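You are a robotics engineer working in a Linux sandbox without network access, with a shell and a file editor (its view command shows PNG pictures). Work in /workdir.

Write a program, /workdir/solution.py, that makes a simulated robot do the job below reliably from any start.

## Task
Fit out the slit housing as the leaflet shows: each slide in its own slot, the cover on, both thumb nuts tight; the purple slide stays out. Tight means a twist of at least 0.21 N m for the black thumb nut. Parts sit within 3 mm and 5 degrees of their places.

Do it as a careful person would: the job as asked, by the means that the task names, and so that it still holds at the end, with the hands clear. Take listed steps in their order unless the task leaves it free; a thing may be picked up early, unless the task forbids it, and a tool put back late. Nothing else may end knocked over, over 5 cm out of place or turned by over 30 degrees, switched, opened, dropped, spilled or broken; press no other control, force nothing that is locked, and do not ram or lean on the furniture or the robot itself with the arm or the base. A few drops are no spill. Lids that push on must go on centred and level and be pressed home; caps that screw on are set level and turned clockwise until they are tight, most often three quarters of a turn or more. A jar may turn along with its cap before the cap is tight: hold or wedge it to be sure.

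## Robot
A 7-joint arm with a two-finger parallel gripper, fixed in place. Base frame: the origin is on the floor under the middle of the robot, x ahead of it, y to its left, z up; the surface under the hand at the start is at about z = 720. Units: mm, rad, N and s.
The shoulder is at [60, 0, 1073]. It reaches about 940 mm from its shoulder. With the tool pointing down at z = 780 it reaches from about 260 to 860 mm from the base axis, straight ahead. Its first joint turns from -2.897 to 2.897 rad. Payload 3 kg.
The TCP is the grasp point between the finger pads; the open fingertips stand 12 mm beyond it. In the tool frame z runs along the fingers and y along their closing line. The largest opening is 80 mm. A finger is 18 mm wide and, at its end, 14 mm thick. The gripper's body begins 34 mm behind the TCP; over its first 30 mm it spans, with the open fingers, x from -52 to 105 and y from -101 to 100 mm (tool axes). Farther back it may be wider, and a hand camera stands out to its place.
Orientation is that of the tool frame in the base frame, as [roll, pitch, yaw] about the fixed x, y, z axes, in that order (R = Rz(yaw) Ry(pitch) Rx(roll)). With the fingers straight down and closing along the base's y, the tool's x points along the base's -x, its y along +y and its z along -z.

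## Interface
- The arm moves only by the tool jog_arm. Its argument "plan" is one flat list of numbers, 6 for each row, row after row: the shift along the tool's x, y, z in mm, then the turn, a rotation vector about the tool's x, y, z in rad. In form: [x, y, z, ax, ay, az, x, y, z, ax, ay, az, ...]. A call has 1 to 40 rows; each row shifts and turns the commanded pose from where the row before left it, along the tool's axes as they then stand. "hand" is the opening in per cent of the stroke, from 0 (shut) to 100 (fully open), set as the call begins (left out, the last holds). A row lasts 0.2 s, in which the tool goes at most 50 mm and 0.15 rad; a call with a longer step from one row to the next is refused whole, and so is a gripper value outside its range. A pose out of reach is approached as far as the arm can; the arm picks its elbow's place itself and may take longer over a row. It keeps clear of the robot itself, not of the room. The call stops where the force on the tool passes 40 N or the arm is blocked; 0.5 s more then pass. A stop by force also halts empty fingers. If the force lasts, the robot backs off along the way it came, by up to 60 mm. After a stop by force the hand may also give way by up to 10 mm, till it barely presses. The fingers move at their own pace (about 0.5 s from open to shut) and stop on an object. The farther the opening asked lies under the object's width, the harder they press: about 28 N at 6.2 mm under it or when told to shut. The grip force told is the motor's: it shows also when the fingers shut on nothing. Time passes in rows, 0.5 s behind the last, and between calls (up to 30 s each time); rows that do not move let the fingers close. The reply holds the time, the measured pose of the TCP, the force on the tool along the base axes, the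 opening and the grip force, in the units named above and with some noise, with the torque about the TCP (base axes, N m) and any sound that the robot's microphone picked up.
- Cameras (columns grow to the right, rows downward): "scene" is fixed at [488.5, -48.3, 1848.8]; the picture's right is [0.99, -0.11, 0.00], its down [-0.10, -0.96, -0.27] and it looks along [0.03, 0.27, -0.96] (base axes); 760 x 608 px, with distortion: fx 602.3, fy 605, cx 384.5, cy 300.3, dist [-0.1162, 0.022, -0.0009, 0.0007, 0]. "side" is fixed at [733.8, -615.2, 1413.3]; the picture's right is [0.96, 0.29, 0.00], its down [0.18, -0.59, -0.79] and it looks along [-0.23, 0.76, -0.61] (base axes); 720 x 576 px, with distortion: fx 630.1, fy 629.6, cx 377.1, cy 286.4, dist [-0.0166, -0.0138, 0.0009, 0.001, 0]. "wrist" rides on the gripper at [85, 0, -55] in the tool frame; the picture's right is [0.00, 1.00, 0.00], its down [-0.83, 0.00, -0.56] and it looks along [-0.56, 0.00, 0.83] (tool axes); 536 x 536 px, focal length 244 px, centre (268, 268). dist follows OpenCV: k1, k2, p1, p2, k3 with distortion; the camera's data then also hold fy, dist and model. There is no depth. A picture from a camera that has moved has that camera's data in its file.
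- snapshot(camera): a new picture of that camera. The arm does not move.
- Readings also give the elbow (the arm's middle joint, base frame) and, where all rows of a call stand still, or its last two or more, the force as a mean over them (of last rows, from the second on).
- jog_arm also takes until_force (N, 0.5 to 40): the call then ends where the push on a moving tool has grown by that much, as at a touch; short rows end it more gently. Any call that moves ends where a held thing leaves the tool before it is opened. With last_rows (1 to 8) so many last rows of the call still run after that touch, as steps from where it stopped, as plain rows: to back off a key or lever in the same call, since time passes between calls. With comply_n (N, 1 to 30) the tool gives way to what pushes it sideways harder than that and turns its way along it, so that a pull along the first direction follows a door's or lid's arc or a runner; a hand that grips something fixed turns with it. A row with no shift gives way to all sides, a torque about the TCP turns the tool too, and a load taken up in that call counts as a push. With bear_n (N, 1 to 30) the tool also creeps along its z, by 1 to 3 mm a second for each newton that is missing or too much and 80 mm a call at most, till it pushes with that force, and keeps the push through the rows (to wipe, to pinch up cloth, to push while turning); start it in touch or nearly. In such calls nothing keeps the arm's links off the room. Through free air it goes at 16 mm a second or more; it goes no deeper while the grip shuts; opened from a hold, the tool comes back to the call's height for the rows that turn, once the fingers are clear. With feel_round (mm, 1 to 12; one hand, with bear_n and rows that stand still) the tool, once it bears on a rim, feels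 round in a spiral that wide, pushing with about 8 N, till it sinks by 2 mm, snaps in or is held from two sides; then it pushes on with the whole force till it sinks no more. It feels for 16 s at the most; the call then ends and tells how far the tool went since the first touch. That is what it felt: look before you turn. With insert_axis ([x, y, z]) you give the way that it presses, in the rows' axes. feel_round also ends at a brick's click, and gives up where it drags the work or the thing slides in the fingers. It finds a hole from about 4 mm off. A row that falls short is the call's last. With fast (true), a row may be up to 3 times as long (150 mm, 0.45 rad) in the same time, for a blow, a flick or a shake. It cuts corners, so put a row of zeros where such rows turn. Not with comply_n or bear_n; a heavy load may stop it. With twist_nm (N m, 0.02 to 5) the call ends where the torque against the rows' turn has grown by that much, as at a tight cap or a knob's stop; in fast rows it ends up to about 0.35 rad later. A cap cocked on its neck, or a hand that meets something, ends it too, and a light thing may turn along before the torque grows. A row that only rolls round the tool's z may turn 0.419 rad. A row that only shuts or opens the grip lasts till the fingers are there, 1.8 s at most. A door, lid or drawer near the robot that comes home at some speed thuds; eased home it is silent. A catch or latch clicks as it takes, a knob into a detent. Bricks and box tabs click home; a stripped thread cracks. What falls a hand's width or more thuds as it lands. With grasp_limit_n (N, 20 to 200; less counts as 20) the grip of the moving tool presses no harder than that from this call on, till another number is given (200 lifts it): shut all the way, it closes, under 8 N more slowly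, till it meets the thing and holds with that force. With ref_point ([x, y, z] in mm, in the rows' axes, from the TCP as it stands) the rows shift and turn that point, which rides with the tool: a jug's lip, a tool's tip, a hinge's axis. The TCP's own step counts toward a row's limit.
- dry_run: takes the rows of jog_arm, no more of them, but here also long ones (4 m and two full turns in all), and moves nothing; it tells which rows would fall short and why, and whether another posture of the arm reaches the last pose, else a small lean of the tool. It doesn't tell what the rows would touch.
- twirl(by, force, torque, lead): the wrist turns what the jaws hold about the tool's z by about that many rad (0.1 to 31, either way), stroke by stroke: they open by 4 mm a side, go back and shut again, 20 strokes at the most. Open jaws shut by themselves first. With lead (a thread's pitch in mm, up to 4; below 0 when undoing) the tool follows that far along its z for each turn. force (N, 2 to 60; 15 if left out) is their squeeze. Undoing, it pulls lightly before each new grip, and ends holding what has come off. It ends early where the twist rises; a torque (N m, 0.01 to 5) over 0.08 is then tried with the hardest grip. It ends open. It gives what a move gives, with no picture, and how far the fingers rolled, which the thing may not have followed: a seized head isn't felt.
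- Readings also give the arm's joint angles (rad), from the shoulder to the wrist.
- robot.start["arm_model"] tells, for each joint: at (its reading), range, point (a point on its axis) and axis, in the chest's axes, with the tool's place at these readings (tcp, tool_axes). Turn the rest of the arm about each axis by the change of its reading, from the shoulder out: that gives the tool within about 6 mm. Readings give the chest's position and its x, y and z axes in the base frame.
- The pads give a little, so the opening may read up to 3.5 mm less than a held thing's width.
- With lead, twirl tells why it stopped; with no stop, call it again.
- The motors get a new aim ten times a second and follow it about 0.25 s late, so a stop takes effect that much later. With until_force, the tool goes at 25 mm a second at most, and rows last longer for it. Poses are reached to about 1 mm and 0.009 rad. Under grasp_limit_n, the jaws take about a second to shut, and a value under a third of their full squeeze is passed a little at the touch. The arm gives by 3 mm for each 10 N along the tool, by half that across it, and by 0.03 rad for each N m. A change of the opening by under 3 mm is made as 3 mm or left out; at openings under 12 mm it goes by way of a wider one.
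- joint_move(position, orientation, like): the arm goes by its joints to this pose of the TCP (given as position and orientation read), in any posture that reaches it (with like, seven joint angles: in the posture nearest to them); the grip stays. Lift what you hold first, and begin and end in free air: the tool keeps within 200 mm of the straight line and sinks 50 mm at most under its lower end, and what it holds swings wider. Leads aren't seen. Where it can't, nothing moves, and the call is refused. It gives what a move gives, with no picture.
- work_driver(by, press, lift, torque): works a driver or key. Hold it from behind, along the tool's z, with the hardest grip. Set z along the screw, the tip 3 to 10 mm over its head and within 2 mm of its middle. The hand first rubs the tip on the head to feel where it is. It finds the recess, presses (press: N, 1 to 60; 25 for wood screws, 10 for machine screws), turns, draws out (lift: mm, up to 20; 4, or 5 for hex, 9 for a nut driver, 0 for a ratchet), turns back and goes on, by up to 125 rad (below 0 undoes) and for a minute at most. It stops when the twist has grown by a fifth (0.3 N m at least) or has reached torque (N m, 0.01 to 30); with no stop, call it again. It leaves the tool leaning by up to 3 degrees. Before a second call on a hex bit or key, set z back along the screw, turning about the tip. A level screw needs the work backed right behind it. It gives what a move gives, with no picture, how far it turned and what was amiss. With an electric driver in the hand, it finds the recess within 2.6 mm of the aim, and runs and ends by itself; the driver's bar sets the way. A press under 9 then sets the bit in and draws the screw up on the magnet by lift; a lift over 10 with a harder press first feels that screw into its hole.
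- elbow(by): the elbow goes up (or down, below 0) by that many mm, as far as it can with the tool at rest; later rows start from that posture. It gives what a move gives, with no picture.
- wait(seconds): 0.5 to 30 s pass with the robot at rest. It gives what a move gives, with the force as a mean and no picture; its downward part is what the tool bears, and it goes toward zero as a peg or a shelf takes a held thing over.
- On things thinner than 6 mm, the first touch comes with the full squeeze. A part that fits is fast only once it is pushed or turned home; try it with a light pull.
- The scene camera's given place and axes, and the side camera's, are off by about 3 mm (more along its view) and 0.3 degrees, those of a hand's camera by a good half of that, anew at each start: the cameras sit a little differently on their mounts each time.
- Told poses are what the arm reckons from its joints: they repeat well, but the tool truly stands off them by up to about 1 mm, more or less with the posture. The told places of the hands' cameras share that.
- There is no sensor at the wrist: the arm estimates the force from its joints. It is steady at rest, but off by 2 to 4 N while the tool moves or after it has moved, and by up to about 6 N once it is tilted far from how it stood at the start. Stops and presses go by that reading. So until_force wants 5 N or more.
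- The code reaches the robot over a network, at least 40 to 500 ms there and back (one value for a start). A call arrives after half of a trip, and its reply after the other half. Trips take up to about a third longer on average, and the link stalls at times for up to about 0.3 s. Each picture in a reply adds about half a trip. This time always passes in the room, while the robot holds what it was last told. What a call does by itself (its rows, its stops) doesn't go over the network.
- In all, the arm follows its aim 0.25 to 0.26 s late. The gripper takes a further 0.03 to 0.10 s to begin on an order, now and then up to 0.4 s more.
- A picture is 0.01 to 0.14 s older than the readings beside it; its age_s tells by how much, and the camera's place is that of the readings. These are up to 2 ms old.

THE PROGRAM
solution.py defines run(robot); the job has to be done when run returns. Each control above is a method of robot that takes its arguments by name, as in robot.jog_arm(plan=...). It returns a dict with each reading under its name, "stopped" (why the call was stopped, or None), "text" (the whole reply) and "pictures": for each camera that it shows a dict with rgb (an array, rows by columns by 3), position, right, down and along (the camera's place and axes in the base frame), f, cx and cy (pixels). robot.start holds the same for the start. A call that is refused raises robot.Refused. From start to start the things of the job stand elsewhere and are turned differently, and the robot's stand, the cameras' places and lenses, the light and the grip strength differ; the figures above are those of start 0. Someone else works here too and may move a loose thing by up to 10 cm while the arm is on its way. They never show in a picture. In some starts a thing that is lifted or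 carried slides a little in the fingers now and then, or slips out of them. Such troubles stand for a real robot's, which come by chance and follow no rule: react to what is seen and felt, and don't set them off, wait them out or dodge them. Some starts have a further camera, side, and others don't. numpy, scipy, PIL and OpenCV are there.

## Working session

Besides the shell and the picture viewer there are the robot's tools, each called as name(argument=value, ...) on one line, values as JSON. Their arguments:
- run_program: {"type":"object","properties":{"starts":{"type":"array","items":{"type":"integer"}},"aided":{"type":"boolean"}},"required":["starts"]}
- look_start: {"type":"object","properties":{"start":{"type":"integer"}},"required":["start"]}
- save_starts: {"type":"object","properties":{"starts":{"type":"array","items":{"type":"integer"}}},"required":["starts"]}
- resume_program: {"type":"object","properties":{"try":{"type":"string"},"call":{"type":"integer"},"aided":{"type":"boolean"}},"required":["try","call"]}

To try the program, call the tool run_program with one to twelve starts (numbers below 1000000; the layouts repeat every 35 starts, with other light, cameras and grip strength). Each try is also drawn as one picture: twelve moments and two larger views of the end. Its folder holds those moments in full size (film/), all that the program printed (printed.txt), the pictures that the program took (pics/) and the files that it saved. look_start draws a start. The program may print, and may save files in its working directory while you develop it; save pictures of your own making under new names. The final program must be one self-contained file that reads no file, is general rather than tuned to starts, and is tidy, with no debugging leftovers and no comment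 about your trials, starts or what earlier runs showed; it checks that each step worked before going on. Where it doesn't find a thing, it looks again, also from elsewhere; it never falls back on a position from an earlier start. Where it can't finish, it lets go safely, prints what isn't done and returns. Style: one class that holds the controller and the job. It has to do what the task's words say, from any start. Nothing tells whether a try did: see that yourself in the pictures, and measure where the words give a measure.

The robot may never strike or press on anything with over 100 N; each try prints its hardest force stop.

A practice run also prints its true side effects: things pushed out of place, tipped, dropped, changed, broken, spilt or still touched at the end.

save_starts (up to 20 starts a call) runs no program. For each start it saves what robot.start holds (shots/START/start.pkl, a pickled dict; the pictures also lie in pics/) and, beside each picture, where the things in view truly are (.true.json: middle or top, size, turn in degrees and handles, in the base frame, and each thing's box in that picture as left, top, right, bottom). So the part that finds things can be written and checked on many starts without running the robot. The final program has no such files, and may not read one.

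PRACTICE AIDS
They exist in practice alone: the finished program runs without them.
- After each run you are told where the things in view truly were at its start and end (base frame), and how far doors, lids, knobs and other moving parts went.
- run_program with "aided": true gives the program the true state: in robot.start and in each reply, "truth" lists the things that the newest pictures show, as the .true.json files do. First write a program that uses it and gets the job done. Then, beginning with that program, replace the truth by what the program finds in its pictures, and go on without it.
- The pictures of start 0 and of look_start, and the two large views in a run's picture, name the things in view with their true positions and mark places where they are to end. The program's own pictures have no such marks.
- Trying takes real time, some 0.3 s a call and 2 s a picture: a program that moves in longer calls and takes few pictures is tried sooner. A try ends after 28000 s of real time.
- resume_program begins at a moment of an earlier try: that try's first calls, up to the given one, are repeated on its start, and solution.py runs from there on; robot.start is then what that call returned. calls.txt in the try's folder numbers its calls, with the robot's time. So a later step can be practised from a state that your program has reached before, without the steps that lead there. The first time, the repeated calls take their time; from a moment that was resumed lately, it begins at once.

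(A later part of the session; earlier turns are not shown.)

```bash
cd /workdir && ls && wc -l src/*.py && cat src/60_hand.py
```

```text
H.pkl
audit.py
audit_head.py
base.py
build.sh
cam.py
coarse.py
core.py
core_036.py
core_040.py
dev.txt
dev1.py
dev_common.py
dev_log.py
dev_survey.py
ed.py
exp.py
exp1.py
g.py
g2.py
g3.py
g4.py
g5.py
mkresume.py
mont.py
off.py
pics
prog.py
runs
s.py
shots
show_truth.py
solution.py
src
start0
t1.py
t10.py
t11.py
t12.py
t13.py
t14.py
t15.py
t16.py
t17.py
t18.py
t19.py
t2.py
t20.py
t21.py
t22.py
t23.py
t24.py
t25.py
t26.py
t27.py
t28.py
t29.py
t3.py
t30.py
t31.py
t32.py
t33.py
t34.py
t35.py
t36.py
t37.py
t38.py
t39.py
t4.py
t40.py
t5.py
t6.py
t7.py
t8.py
t9.py
tr.py
v
x_head.py
y_head.py
   251 src/00_head.py
   135 src/10_models.py
   275 src/20_arm.py
   367 src/30_vision.py
   255 src/40_plan.py
   184 src/50_look.py
   300 src/60_hand.py
   131 src/70_job.py
  1898 total

    # ------------------------------------------------------------ taking and leaving parts

    def confirm(self, name):
        """Look at a part from over its grip; tells how far it lies from where it was thought to."""
        thing, view = self.things[name], self.snap()
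        part, centre = MODELS[thing.kind], shift(*self.middle(name))
        round_part = part.outline and abs(thing.pose[2, 2]) > 0.9
        yaws = [0] if round_part else steps(3, 0.5) * DEG if name == "cover" else steps(12, 3) * DEG
        poses = centre @ spread(steps(10, 2), steps(10, 2), yaws=yaws) @ invert(centre) @ thing.pose
        pose, score = self.fit(thing.kind, thing.pose, [view], ON_TOP, [name])
        other, better = self.hunt(thing.kind, poses, [view], ON_TOP, [name])
        if better > score + 0.08:
            pose, score = other, better
        if score < (0.3 if thing.seen_close and self.colour_share(name, pose, [view]) > 0.15 else 0.5):
            thing.sure = False
            raise RuntimeError(f"the {name} is not where it was")
        if round_part:
            pose[:3, :3] = thing.pose[:3, :3]
        before, thing.pose = thing.pose, pose
        return farthest_move(part.shape, before, pose)

    def reach_down(self, name, grip):
        """Bring the fingers down to a part; gives their planned pose, or None if the part lies too differently."""
        self.failed_grips.append(grip.at @ grip.tool)
        above = raised(grip.at @ grip.tool, LIFT)
        opening = grip.opening or 70 * (self.gaps([above], self.fingers(70))[0] > 5)  # shut fingers would hide the part
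        if self.width > opening + 3:
            self.set_opening(opening)
        self.travel(above, grip.joints)
        if abs(self.width - opening) > 1:
            self.set_opening(opening)
        thing = self.things[name]
        on_part = invert(thing.pose) @ grip.at @ grip.tool
        if self.confirm(name) > 3:
            self.failed_grips.pop()
            return None
        tool = thing.pose @ on_part
        thing.sure = False
        if opening != grip.opening:
            self.set_opening(grip.opening)
        self.line(raised(tool, LIFT))
        if not self.trim(raised(tool, 12)) or self.feel(raised(self.aim, -12), 1.5) > 3:
            raise RuntimeError(f"the hand met something on its way down to the {name}")
        if self.reply["stopped"]:
            self.line(raised(self.aim, 1.2))
        return tool

    def shove(self, name, push):
        """Push a part along the bench with the shut fingers."""
        if self.reach_down(name, push) is not None:
            left = self.feel(shift(*push.length * push.way) @ self.aim, 5.0, 9.0)
            self.feel(shift(*-5 * push.way) @ self.aim, 5.0, 9.0)
            self.things[name].pose = shift(*(push.length - left - 6) * push.way) @ self.things[name].pose
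            self.rise()

    def pick(self, name, grip):
        """Take a part and lift it; False if the grip must be planned anew."""
        thing, tool = self.things[name], self.reach_down(name, grip)
        if tool is None:
            return False
        off = invert(self.pose) @ tool
        self.set_opening(0, grasp_limit_n=GRIP_FORCE)
        if not -3.5 < self.width - 2 * grip.half[1] < 2.5 + 20 * grip.slant:
            self.set_opening(grip.opening)
            raise RuntimeError(f"the fingers missed the {name}")
        self.held, self.release, self.pinch, self.slant = name, grip.opening, grip.pinch, grip.slant
        self.held_width = min(self.width, 2 * grip.half[1])
        self.in_hand = self.as_taken = shift(off[0, 3], 0, off[2, 3]) @ turn(rotvec(off)[1] * Y) @ invert(grip.tool)
        self.lift()
        view = self.snap()
        if grip.slant:  # the jaws may have squared the part up, or not
            guesses = [blend(self.as_taken, invert(grip.at @ grip.tool) @ grip.lying, share) for share in (0, 0.5, 1)]
            fits = [self.fit(thing.kind, view.tool @ guess, [view], ASKEW, reaches=(6, 4, 3, 2, 2)) for guess in guesses]
            self.as_taken = invert(view.tool) @ max(fits, key=lambda fit: fit[1])[0]
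        self.check_grip(view)
        self.failed_grips.pop()
        return True

    def lift(self):
        """Lift the part that was just gripped; where it meets something, bring it back and leave it."""
        way = [self.aim]
        for pose in self.way_up():
            if self.feel(pose, 5.0, 15.0) > 6:
                for back in reversed(way):
                    self.feel(back, 3.0)
                raise RuntimeError(f"the {self.put_down()} does not come free")
            way.append(pose)

    def check_grip(self, view):
        """Measure how the held part lies in the fingers: nearly as it was taken, unless it has plainly slipped."""
        kind, pads, taken = self.things[self.held].kind, view.tool @ shift(*self.pinch), view.tool @ self.as_taken
        options = {"frame": pads, "doubt": 30}

        def in_sight(pose):
            return len(self.seen_edges(view, kind, pose, self.obstacles(["bench"])))

        def share(fit):
            return self.fit(kind, fit[0], [view], AS_TAKEN, reaches=(1.5,), frame=pads, doubt=0)[1]

        def merit(fit):
            slip = invert(pads) @ fit[0] @ invert(taken) @ pads
            return fit[1] - 0.006 * norm(slip[:3, 3]) - (0.7 if end_on(self.as_taken) else 0.1) * norm(rotvec(slip))

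        if in_sight(taken) < 12:
            return
        best = self.fit(kind, taken, [view], AS_TAKEN, reaches=(3, 2, 2, 1.5), **options)
        if share(best) < 0.6:
            fits = [self.fit(kind, taken, [view], slack, **options) for slack in (SLID, SLIPPED)]
            for reach, step, swing, slack in ((3, 1, 0, SLID), (24, 2, 0, SLID), (2, 1, 60, SLIPPED), (24, 2, 48, SLIPPED)):
                slips = np.array([shift(x, 0, z) for x in steps(reach, step) for z in steps(reach, step)])[:, None]
                slips = (slips @ np.array([turn(angle * DEG * Y) for angle in steps(swing, 3)])).reshape(-1, 4, 4)
                fits.append(self.hunt(kind, pads @ slips @ invert(pads) @ taken, [view], slack, **options))
            other = max(fits, key=merit)
            if merit(other) > max(0.2, best[1] + 0.04) and share(other) > share(best) + 0.13:
                best, self.as_taken = other, invert(view.tool) @ other[0]
        self.in_hand = invert(view.tool) @ best[0]

    def lay_down(self, targets=None):
        """Leave the held part on a free place, at one of the targets if they still will do."""
        name = self.held

        def can_reach(poses):
            found = self.best_placing(name, self.in_hand, self.release, poses, False, poses is targets)
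            return found, found.cost if found else np.inf

        planned = (targets and can_reach(targets)[0]) or (self.layover(name, can_reach) or [None])[0]
        placing = planned or self.any_place()
        self.travel(raised(placing.target @ invert(self.in_hand), LIFT), placing.joints)
        self.check_grip(self.snap())
        self.feel(raised(self.aim, 10 - LIFT), 5.0)
        if not self.reply["stopped"]:
            self.feel(raised(self.aim, -12 if planned else -8), 1.0, 6.0)
        thing = self.things[self.put_down()]
        if planned and np.less(apart(thing.pose, placing.target), (6, 0.25)).all():
            thing.pose, thing.sure = placing.target, True
        self.rise()

    def any_place(self):
        """A way to bring the held part down to the bench as it hangs; a slide is canted, so that it falls flat."""
        solids = self.fingers(self.release) + self.load() + HAND
        cant = turn(13 * DEG * np.cross(self.pose[:3, 1], Z) * (self.things[self.held].kind == "slide"))
        for spot, yaw in itertools.product(self.free_spots(self.held), (0, 45, -45, 90, -90, 135, -135, 180)):
            tool = flat(*spot, yaw * DEG) @ cant @ shift(*-self.pose[:3, 3]) @ self.pose
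            tool = raised(tool, spot[2] + 1 - place(tool, corners(solids))[:, 2].min())
            if self.gaps([raised(tool, height) for height in (0, 25, 50, LIFT)], solids, ["bench"]).min() > 5:
                joints = self.posture([raised(tool, LIFT), tool], ["bench"])[0]
                if joints is not None:
                    return SimpleNamespace(target=tool @ self.in_hand, joints=joints)
        raise RuntimeError(f"there is no free place for the {self.held}")

    # ------------------------------------------------------------ fitting parts

    def housing_error(self, views):
        """The shift by which the housing stands off its known pose, as the arm reckons in this posture."""
        known = self.things["housing"].pose
        views = [altered(view, hand=np.concatenate([view.hand, carry(view.tool, self.load())])) for view in views]
        pose, score = self.fit("housing", known, views, (1, 1, 0.7, 1e-4, 1e-4, 0.003), ["housing"], (3, 2, 2, 1.5))
        return pose @ invert(known) if score > 0.25 and apart(pose, known)[0] < 3.5 else np.eye(4)

    def insert(self, name, placing):
        """Lower the held part into its seat until it is caught there; where it meets a rim, try beside that place."""
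        part, target = MODELS[self.things[name].kind], placing.target
        above = raised(target @ invert(self.in_hand), self.bench[2, 3] + CARRY - target[2, 3])
        self.travel(above, self.solve(above, [placing.joints], 14, 0.1)[0][0])
        view = self.snap()
        error = np.eye(4) if name == "cover" else self.housing_error([view])  # the cover hides the housing
        nudges, tried = list(part.nudges), self.in_hand
        for _ in part.nudges:
            self.check_grip(view)
            if apart(tried, self.in_hand)[0] > 1.5:
                nudges, tried = list(part.nudges), self.in_hand
            placing = self.placing(name, self.in_hand, self.release, target, True, lenient=True)
            if placing is None:
                raise RuntimeError(f"the {name} has shifted too far in the fingers")
            tool = error @ target @ invert(self.in_hand)
            across, along = nudges.pop(0)
            tool = shift(*across * np.cross(tool[:3, 1], Z) + along * tool[:3, 1]) @ tool
            over = max(part.entry + 6, (self.pose - tool)[2, 3])
            if apart(self.aim, raised(tool, over))[0] > 1:
                self.feel(raised(tool, over), 8.0, 12.0)
            self.trim(raised(tool, part.entry + 4))
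            if name in NUTS:  # the thread takes a nut with a jerk, which a firm grip would pass on to the arm
                self.set_opening(0, grasp_limit_n=LIGHT_GRIP)
            for force in (6.0, 8.0):  # a part that only rubs in the mouth of its slot is pushed on
                self.feel(raised(self.aim, (placing.height or -1.5) - (self.pose - tool)[2, 3]), 1.2, force)
                if name not in SLIDES + CASSETTES or not part.caught < (self.pose - tool)[2, 3] < part.entry - 1.2:
                    break
            if (name not in NUTS or self.sinks()) and self.caught(name, error @ target):
                self.check_grip(self.snap())
                if self.caught(name, error @ target):
                    return
            if self.feel(raised(self.aim, part.entry + 12 - (self.pose - tool)[2, 3]), 5.0, 18.0) > 8:
                return  # it sticks in its seat
            self.aim, view = self.pose, self.snap()
        self.rise()
        self.lay_down()
        self.things[name].sure = False
        raise RuntimeError(f"the {name} does not go in")

    def sinks(self):
        """Feel round with the held nut on the stud's end; tells whether it sank onto the stud."""
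        down = [float(v) for v in -self.pose[2, :3]]
        self.note(self.robot.jog_arm(plan=[0.0] * 12, bear_n=8, feel_round=4, insert_axis=down))
        return "sank" in (self.reply["stopped"] or "")

    def caught(self, name, target):
        """Whether the held part is far enough into its seat to be let go."""
        part, pose = MODELS[self.things[name].kind], invert(target) @ self.pose @ self.in_hand
        feet = place(pose, [(x, 0, 0) for x in (STUDS if name == "cover" else [0])])
        return feet[:, 2].max() < part.caught and norm(pose[:2, 3]) < 9 and pose[2, 2] > np.cos(14 * DEG)

    def tighten(self, name, height):
        """Run a nut down the stud on which it sits at this height; tells whether it came tight."""
        seats = self.seats(name)
        placing = self.best_placing(name, invert(NUT_GRIP), NUT_OPENING, seats, True, lenient=True)
        if placing is None:
            raise RuntimeError(f"there is no room to turn the {name}")
        self.set_opening(NUT_OPENING, grasp_limit_n=GRIP_FORCE)
        self.travel(raised(placing.target @ NUT_GRIP, LIFT), placing.joints)
        centre = (self.housing_error([self.snap()]) @ seats[0] @ NUT_GRIP)[:3, 3]
        left, signs = 2 * np.pi * (height + 1) / PITCH, 0
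        for _ in range(9):
            self.round_nut(centre)
            self.note(self.robot.twirl(by=float(np.clip(left, 4, 31)), force=15, torque=TWIST, lead=PITCH))
            self.aim = self.pose
            rolled, twisted = self.reply["fingers rolled"], "twist" in (self.reply["stopped"] or "")
            left -= rolled
            if twisted or left < 1:  # the twist reads roughly, so one sign of a tight nut is not enough
                signs += self.resists(centre) + (twisted and rolled < 0.3) + int(left < -4)
            if signs >= 2:
                break
        for _ in range(2):  # the last strokes go on until the pads slip over the knurl
            self.round_nut(centre)
            self.set_opening(0)
            self.line(self.aim @ turn(STROKE * Z), 6.0)
        self.set_opening(NUT_OPENING)
        self.rise()
        return signs >= 2

    def round_nut(self, centre):
        """Set the open fingers upright round a nut, with room in the wrist to turn it."""
        if self.width < NUT_OPENING - 5:
            self.set_opening(NUT_OPENING)
        back = max(0, self.joints[6] + STROKE + 0.3 - self.high[6])
        if not self.trim(flat(*centre, yaw_of(self.pose) + np.pi + back) @ DOWN, 4.0):
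            raise RuntimeError("the fingers met something beside the nut")

    def resists(self, centre):
        """Whether the nut stops a slow turn by its twist."""
        self.round_nut(centre)
        self.line(self.aim @ turn(0.1 * Z), 2.0)
        self.set_opening(0)
        return self.width > 20 and bool(self.line(self.aim @ turn(0.6 * Z), 1.5, twist_nm=TWIST))

    def height_over_seat(self, name, views):
        """How far over its seat a part stands, or None if it does not stand straight in it."""
        kind, seat = self.things[name].kind, self.housing_error(views) @ self.seats(name)[0]
        slack, frame = (0.5, 0.5, 5, 1e-3, 0.03, 1e-3), seat @ shift(0, 0, 34)
        tilts = {"cover": steps(9, 1.5), "nut": [0]}.get(kind, steps(24, 3))
        poses = np.array([frame @ turn(tilt * DEG * Y) @ shift(0, 0, height - 34) for height in range(0, 35, 2) for tilt in tilts])
        pose, score = self.fit(kind, seat, views, slack, [name], frame=frame)
        other, better = self.hunt(kind, poses, views, slack, [name], 6, frame=frame)
        if better > score + 0.08:
            pose, score = other, better
        off_colour = kind == "slide" and self.colour_share(name, pose, views) < 0.3
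        if score < (0.4 if kind in ("cover", "nut") else 0.45 + 0.1 * off_colour) or pose[2, 2] < np.cos(7 * DEG):
            return None
        self.things[name].pose = pose
        return place(invert(seat) @ pose, [(x, 0, 0) for x in (STUDS if name == "cover" else [0])])[:, 2].max()

    def press(self, name):
        """Push a part that has stuck in its seat home with the shut fingers."""
        self.set_opening(0)
        pose = self.things[name].pose
        tops = [(x, 0, 6) for x in (-108, 108)] if name == "cover" else [(0, 0, LENGTH)]
        for top in sorted(place(pose, tops), key=lambda point: -point[2]):
            tool = flat(*top + TIP * Z, yaw_of(self.bench) + np.pi / 2) @ DOWN
            self.travel(raised(tool, 30))
            self.feel(raised(tool, -30), 1.5, 18.0)
            self.feel(raised(tool, 30), 6.0, 18.0)

    def sits(self, name):
        """Check that a part is home; press it there if it has stuck, or tighten it if it is a nut."""
        kind = self.things[name].kind
        x, span = place(invert(self.bench), self.seats(name)[0][:3, 3])[0], 75 if name == "cover" else 35
        fast = kind != "nut"
        for tries_left in (3, 2, 1, 0):
            height = self.height_over_seat(name, self.look_from([(x + side, -115, 200, 0.5) for side in (-span, span)], 0))
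            if height is not None and height < 2.2 and fast:
                self.put(name, kind, self.seats(name)[0])
                return True
            if height is None or not tries_left:
                break
            if kind == "nut":
                fast = self.tighten(name, height)
            else:
                self.press(name)
        self.things[name].sure = False
        return False
```

```bash
cd /workdir && cat src/70_job.py && cat src/10_models.py
```

```text
    # ------------------------------------------------------------ the job

    def take(self, name, straight=True, depth=2):
        """Pick a part up for its seat, else for a layover; push it clear, or pick up what is in its way.

        Gives the layover's poses, if one is planned.
        """
        for _ in range(5):
            self.seek(name)
            pose, targets = self.things[name].pose, None
            grips = self.grips(name, pose)
            best, cost = self.plan(name, grips, enough=2)
            if cost > 3 and name != "cover" or best is None:
                slanted, price = self.plan(name, self.grips(name, pose, SLANTS), most=cost - 0.5)
                if slanted:
                    best, grips, cost = slanted, [slanted], price + 2 * slanted.slant
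                if cost > 3 and (push := self.push_for(name, cost)):
                    self.shove(name, push)
                    continue
            if best is None:
                return self.take(self.blocker(name, depth), False, depth - 1)
            grip = self.plan(name, grips, self.seats(name))[0] if straight and not best.slant else None
            if grip is None:
                grip, targets = (self.layover(name, lambda poses: self.plan(name, grips, poses, False, enough=2))
                                 or (best, None))
            if self.pick(name, grip):
                return targets
        self.things[name].sure = False
        raise RuntimeError(f"the pictures do not agree on where the {name} is")

    def blocker(self, name, depth):
        """A loose part that has to go before this one can be taken."""
        near = sorted((other for other in self.places if other in self.things and other not in (name, *self.done)),
                      key=lambda other: norm(self.middle(other) - self.middle(name)))[:3]
        for group in [[other] for other in near] + [near] if depth else []:
            if self.plan(name, self.grips(name, self.things[name].pose), leave_out=group, enough=1)[0]:
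                return group[0]
        self.things[name].sure = False
        raise RuntimeError(f"there is no room to take the {name}")

    def shut_in(self):
        """The parts that can be taken now, but no longer once those before them are in the housing."""
        def free(name):
            return self.plan(name, self.grips(name, self.things[name].pose), enough=1)[0] is not None

        poses = {name: self.things[name].pose for name in self.places if name in self.things}
        later = []
        for name in poses:
            later += [] if free(name) else [name]
            self.things[name].pose = self.seats(name)[0]
        for name, pose in poses.items():
            self.things[name].pose = pose
        return [name for name in later if free(name)]

    def set_aside(self, name):
        targets = None if self.held else self.take(name, False)
        moved = self.held
        self.lay_down(targets)
        return moved == name

    def install(self, name):
        """Bring a part a step nearer to its seat; True once it is home."""
        targets = None
        if not self.held:
            self.seek(name)
            off = place(invert(self.seats(name)[0]), self.middle(name)) - MODELS[self.things[name].kind].coloured
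            if norm(off[:2]) < 5 and -5 < off[2] < 25 and self.sits(name):
                return True
            targets = self.take(name)
        ready = self.held == name and not self.slant
        placing = ready and self.best_placing(name, self.in_hand, self.release, self.seats(name), True, lenient=True)
        if not placing:
            self.lay_down(targets)
            return False
        self.insert(name, placing)
        self.put_down()
        self.rise()
        return self.sits(name)

    def persist(self, step, *arguments, tries=16):
        """Repeat a step through its setbacks until it tells that it is done."""
        while tries > 0:
            tries -= 1
            try:
                if self.things:
                    self.rise()
                if step(*arguments):
                    return True
            except Exception as setback:  # whatever went wrong, the hand must not be left in the work
                print(f"Setback: {setback}.")
                self.aim = self.pose
                tries -= 3 * isinstance(setback, LookupError)  # a search of the whole bench counts for more
        return False

    def prepare(self):
        self.survey()
        self.read_leaflet()
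        for twins in (CASSETTES, NUTS):  # each goes to the end that is nearer to it
            if all(name in self.things for name in twins):
                order = sorted(twins, key=lambda name: self.middle(name) @ self.things["housing"].pose[:3, 0])
                self.things.update(dict(zip(twins, [self.things[name] for name in order])))
        return True

    def make_room(self):
        for name in self.shut_in():
            self.persist(self.set_aside, name, tries=3)
        return True

    def withdraw(self):
        """Leave what is held, and take the hand away from the work."""
        if self.held:
            self.lay_down()
        return bool(self.look_from([(0, -120, 330, 0.5)], 0))

    def work(self):
        if not self.persist(self.prepare, tries=3):
            print("Nothing is done: the bench could not be made out.")
            return
        self.persist(self.make_room, tries=1)
        for name in self.places:
            if not self.persist(self.install, name):
                break
            self.done.append(name)
        self.persist(self.withdraw, tries=3)
        left = [name for name in self.places if name not in self.done]
        print("Not done: " + ", ".join(left) + "." if left else "The slit housing is fitted out.")


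def run(robot):
    SlitHousingJob(robot).work()

# The hand, in the tool frame, without its fingers.
HAND = [box(-23, 23, -103, 103, -62, -34), box(-32, 32, -103, 103, -112, -62),
        box(-52, -25, -16, 16, -88, -45), box(-45, 45, -104, 104, -165, -112),
        box(-14, 14, -14, 14, -14, 14, shift(92.5, 0, -68.5) @ turn(-34 * DEG * Y)),
        box(-30, 30, -7, 7, -6, 6, shift(56, 0, -86) @ turn(-24 * DEG * Y))]
ROBOT = box(-90, 140, -85, 85, 0, 1150)  # its foot and shoulder
STAND = np.array([box(-205, 165, -130, 215, 700, 742), box(-190, -140, 145, 195, 740, 1300)])  # its plate and post
TIP = 12.0  # the fingertips stand this far beyond the TCP
PAD = np.array([(x, 0, z) for x in range(-8, 9, 2) for z in range(-9, 12, 2)], float)
DOWN = turn(np.pi * Y)  # fingers down, closing along y, camera on the -x side
CAMERA = np.array([85.0, 0.0, -55.0])
CAMERA_TILT = 34.2 * DEG

# The things.  Slides and cassettes have z from the foot to the tab; the others stand on z = 0.
BENCH_Z = 720.0
TOP = 50.0  # of the housing
SLOTS = (-48.0, -24.0, 0.0, 24.0, 48.0)
POCKETS = (-81.5, 81.5)
STUDS = (-127.5, 127.5)
STUD_TOP = TOP + 20.0
LENGTH, SHOULDER = 59.0, 34.0  # of a slide or cassette, and where its tab begins
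TAB = box(-6, 6, -8, 8, SHOULDER + 1, LENGTH)
PLATE = box(-1.5, 1.5, -20, 20, 0, SHOULDER)
CASE = box(-11, 11, -20, 20, 0, SHOULDER)
BODY = box(-145, 145, -30, 30, 0, TOP)
WOOD = box(-100, 100, -35, 35, 0, 32)
LID = box(-145, 145, -27, 27, 0, 6)
UNDER_LID = box(-145, 145, -40, 40, -24, -7)  # fingers that reach down here would hold it too high over the housing
REST_TOP = 14.0
REST = [box(-99, 99, -8, 8, 0, 4)] + [box(x - 6, x + 6, -41, 41, 0, REST_TOP) for x in (-105, 105)]
BOARD = shift(0, 0, 5.8) @ turn(60 * DEG * X)  # the leaflet's face, from the middle of its lower edge
PRINT = [(-210, 0, 210, 0), (-210, 0, -210, 200), (210, 0, 210, 200), (-202, 8.5, 202, 8.5), (-202, 96.5, 202, 96.5),
         (50, 9, 50, 96), (-103, 9, -103, 96), (56, 25.5, 193, 25.5), (56, 66.5, 193, 66.5), (56, 26, 56, 66)]
PLAN_VIEW = np.array([124.0, 46.0, 0.0])  # the middle of the leaflet's picture from above
LYING = turn(np.pi / 2 * Y)
KNOB = box(-7, 7, -13.3, 13.3, 12, 26)

# Places at which to try a part that meets a rim, across and along the jaws' closing line.
ALONG = 2.4 * np.array([(0, 0), (1, 0), (-1, 0), (2, 0), (-2, 0), (3, 0), (-3, 0), (0, 0.8), (0, -0.8), (0.5, 0), (-0.5, 0),
                        (4, 0), (-4, 0)])
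AROUND = 1.6 * np.array([(0, 0), (1, 0), (-1, 0), (0, 1), (0, -1), (2, 0), (-2, 0), (1, 1), (-1, -1), (1, -1), (-1, 1)])
BESIDE = 2.2 * np.array([(0, 1), (0, -1), (1, 0), (-1, 0), (2.5, 0), (-2.5, 0)])  # so that a nut is felt to sink

# Besides its shape and edges, a part has
#   coloured, dabs: the middle of its coloured piece, and how far from it the colour is sampled
#   rests: the ways it rests on the bench
#   spins: the turns about z that leave it alike
#   entry, caught, fall: the heights over its seat at which it first can touch, is surely caught, and may slide home
#   lean: how far the tool may lean at the seat
#   nudges: the places to try there
#   lane: the y in the housing's frame from which on it is safe to carry
#   handles: each a box, the axis to close along and a cost
MODELS = {
    "slide": model(
        [PLATE, TAB], box_edges(PLATE, 4, lambda p: p[0] != 0) + box_edges(TAB, 3, radius=1.15), [PLATE, TAB],
        coloured=(0, 0, 46.5), dabs=(3, 4, 8), rests=[shift(0, 0, 1.5) @ turn(82.6 * DEG * Y)], spins=[0],
        entry=34, caught=28, fall=21, lean=56, nudges=ALONG, lane=-70,
        handles=[(TAB, 1, 0), (TAB, 0, 0.3), (PLATE, 1, 0.5), (TAB, 2, 0.7), (box(-1.5, 1.5, -8, 8, 0, LENGTH), 2, 0.7)]),
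    "cassette": model(
        [CASE, TAB], box_edges(CASE, 4) + box_edges(TAB, 3, radius=1.15)
        + on_both_faces(opening_edges(0, 8.5, 13.3, 11, step=4), shift(0, 0, 16) @ LYING), [CASE, TAB],
        coloured=(0, 0, 17), dabs=(8, 16, 13),
        rests=[np.eye(4), shift(0, 0, 11) @ LYING, shift(0, 0, 20) @ LYING @ turn(np.pi / 2 * Z)],
        spins=[0], entry=34, caught=22, fall=14, lean=56, nudges=ALONG, lane=14,
        handles=[(TAB, 0, 0), (TAB, 1, 0), (CASE, 1, 0.8), (box(-6, 6, -8, 8, 0, LENGTH), 2, 1.0)]),
    "nut": model(
        drum(13.5, 11, 26) + drum(9, 0, 11), drum_edges(13.2, 11, 26, 2) + drum_edges(8.5, 0, 9, 1),
        drum(11.9, 11.5, 25.5) + drum(7.6, 0.5, 12), outline=True,
        coloured=(0, 0, 15), dabs=(3, 4, 8),
        rests=[np.eye(4), shift(0, 0, 13.5) @ LYING, shift(0, 0, 26) @ turn(np.pi * Y)],
        spins=range(0, 180, 15), entry=13, caught=12, fall=0, lean=50, nudges=BESIDE, lane=14,
        handles=[(KNOB, 1, 0), (box(-6, 6, -6, 6, 0, 26), 2, 1.5)]),
    "cover": model(
        [LID], box_edges(LID, 8, lambda p: p[2] != 3)
        + on_both_faces(opening_edges(0, 91, 10, 3, step=8) + [p for x in STUDS for p in hole_edges(x, 4.7, 3)],
                        shift(0, 0, 3)),
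        coloured=(0, 0, 3), rests=[np.eye(4)], spins=[0], entry=25, caught=13, fall=9, lean=50, nudges=AROUND, lane=0,
        handles=[(box(x - 9, x + 9, -27, 27, 0, 6), 1, abs(x) / 50) for x in (0, -30, 30, -60, 60)]
        + [(box(x - 9, x + 9, y - 8, y + 8, 0, 6), 2, 1.5 + abs(x) / 50) for x in (0, -45, 45) for y in (-19, 19)]),
    "rest": model(REST, [p for bar in REST for p in box_edges(bar, 6, lambda p, top=2 * bar[2, 3]: p[2] == top)]),
    "block": model([WOOD], box_edges(WOOD, 8, lambda p: p[2] == 32)
                   + [p for x in np.arange(-80, 81, 32) for p in opening_edges(x, 2.1, 20.65, 32, (1.25, 1.25), 8)]),
    "housing": model([BODY, box(-165, 165, -50, 50, 0, 6), box(-158, 158, -18, 18, 10, 46), box(145, 172, -13, 13, 14, 42)]
                     + [box(x - 4, x + 4, -4, 4, TOP, STUD_TOP) for x in STUDS]
                     + [box(x - 5, x + 5, y - 5, y + 5, 6, 11) for x in (-155, 155) for y in (-40, 40)],
                     box_edges(BODY, 6, lambda p: p[2] == TOP)
                     + [p for x in SLOTS for p in opening_edges(x, 2.1, 20.65, TOP, (1.25, 1.25), 8)]
                     + [p for x in POCKETS for p in opening_edges(x, 11.6, 20.65, TOP, (1.25, 1.25))]),
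    "leaflet": model([box(-211, 211, -1, 301, -6, 1, BOARD), box(-211, 211, 0, 195, 0, 4), box(-150, 150, 120, 195, 0, 200)],
                     [p for u0, v0, u1, v1 in PRINT
                      for p in edge(*place(BOARD, [(u0, v0, 0), (u1, v1, 0)]), BOARD[:3, 2], step=14)]),
    "bench": model([box(-800, 800, -200, 900, -60, 0)]),
    "unknown": model([box(-700, 700, -170, 900, -40, 80), box(-260, 290, 0, 320, -100, 0, shift(0, 45, -6) @ BOARD)]),
}

# Shares of red, green and blue, their tolerance, and the least and most brightness against the bench.
COLOURS = {
    "red": (0.62, 0.19, 0.19, 0.12, 0.45, 3), "green": (0.20, 0.50, 0.30, 0.10, 0.45, 3),
    "blue": (0.16, 0.27, 0.57, 0.12, 0.45, 3), "purple": (0.32, 0.23, 0.45, 0.08, 0.45, 3),
    "yellow": (0.49, 0.40, 0.11, 0.10, 1.15, 3), "white": (0.325, 0.33, 0.345, 0.05, 1.35, 3),
    "brass": (0.48, 0.38, 0.14, 0.12, 0.3, 3), "black": (0.32, 0.32, 0.36, 0.15, 0, 0.3),
}
SLIDES = ("red", "green", "blue", "yellow", "white")
CASSETTES, NUTS = ("first cassette", "second cassette"), ("first nut", "second nut")
PARTS = {"red": ("slide", "red"), "green": ("slide", "green"), "blue": ("slide", "blue"), "purple": ("slide", "purple"),
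         "first nut": ("nut", "black"), "second nut": ("nut", "black"), "yellow": ("slide", "yellow"),
         "first cassette": ("cassette", "brass"), "second cassette": ("cassette", "brass"), "white": ("slide", "white")}
BENCH_AREA = (-540, 570, -165, 290)  # in the housing's frame: x from, x to, y from, y to

# How far a fit may shift and turn a thing.
ON_TOP = (10, 10, 0.01, 1e-4, 1e-4, 0.2)
FREE = (8, 8, 8, 0.2, 0.2, 0.2)
AS_TAKEN = (0.45, 0.25, 0.45, 0.006, 0.004, 0.006)
ASKEW = (0.5, 0.5, 0.5, 0.02, 0.02, 0.02)
SLID = (1.5, 0.25, 1.5, 0.006, 0.004, 0.006)
SLIPPED = (0.8, 0.25, 0.8, 0.006, 0.05, 0.006)

SLANTS = [slant for slant in itertools.product(range(-36, 37, 12), range(-24, 25, 8)) if any(slant)]
CLUTTER = box(-900, 900, -900, 900, 0, 45)  # the hand stays over this on its ways, whatever is known to lie there
LIFT = 72.0  # this far over a grip, the fingers are clear of all that stands on the bench
CARRY = 90.0  # a part comes to the housing with its foot at this height
SAG = 12.0  # room under a held part, in case it slides in the fingers
GRIP_FORCE = 32.0  # with this grip the pads slip on a nut at about 0.4 N m
LIGHT_GRIP = 20.0
NUT_GRIP, NUT_OPENING = shift(0, 0, 25) @ DOWN, 42.0  # the tool over a nut's seat, to turn it
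TWIST = 0.27  # asked of a nut, which is tight from 0.21 N m on
STROKE = 1.1  # of the wrist on a tight nut
PITCH = 1.25  # of the studs' thread

# The camera's places for a survey, looking straight down: x, y, height and half turns, in the housing's frame.
SURVEY = [(-390, 120, 270, 0), (-330, -20, 290, 0), (-190, 30, 300, 0), (-50, 10, 290, 0), (100, 10, 290, 0),
          (330, 10, 300, 1), (190, 10, 300, 1), (50, 10, 290, 1), (-100, 10, 290, 1)]
SECOND_SURVEY = [(-230, -70, 260, 1), (-400, 10, 260, 1), (-450, 170, 260, 0), (-340, 190, 280, 0), (-260, 70, 280, 0),
                 (-110, -60, 250, 0), (20, 40, 280, 0), (150, -60, 250, 0), (290, -50, 260, 1), (410, 70, 260, 1)]
```

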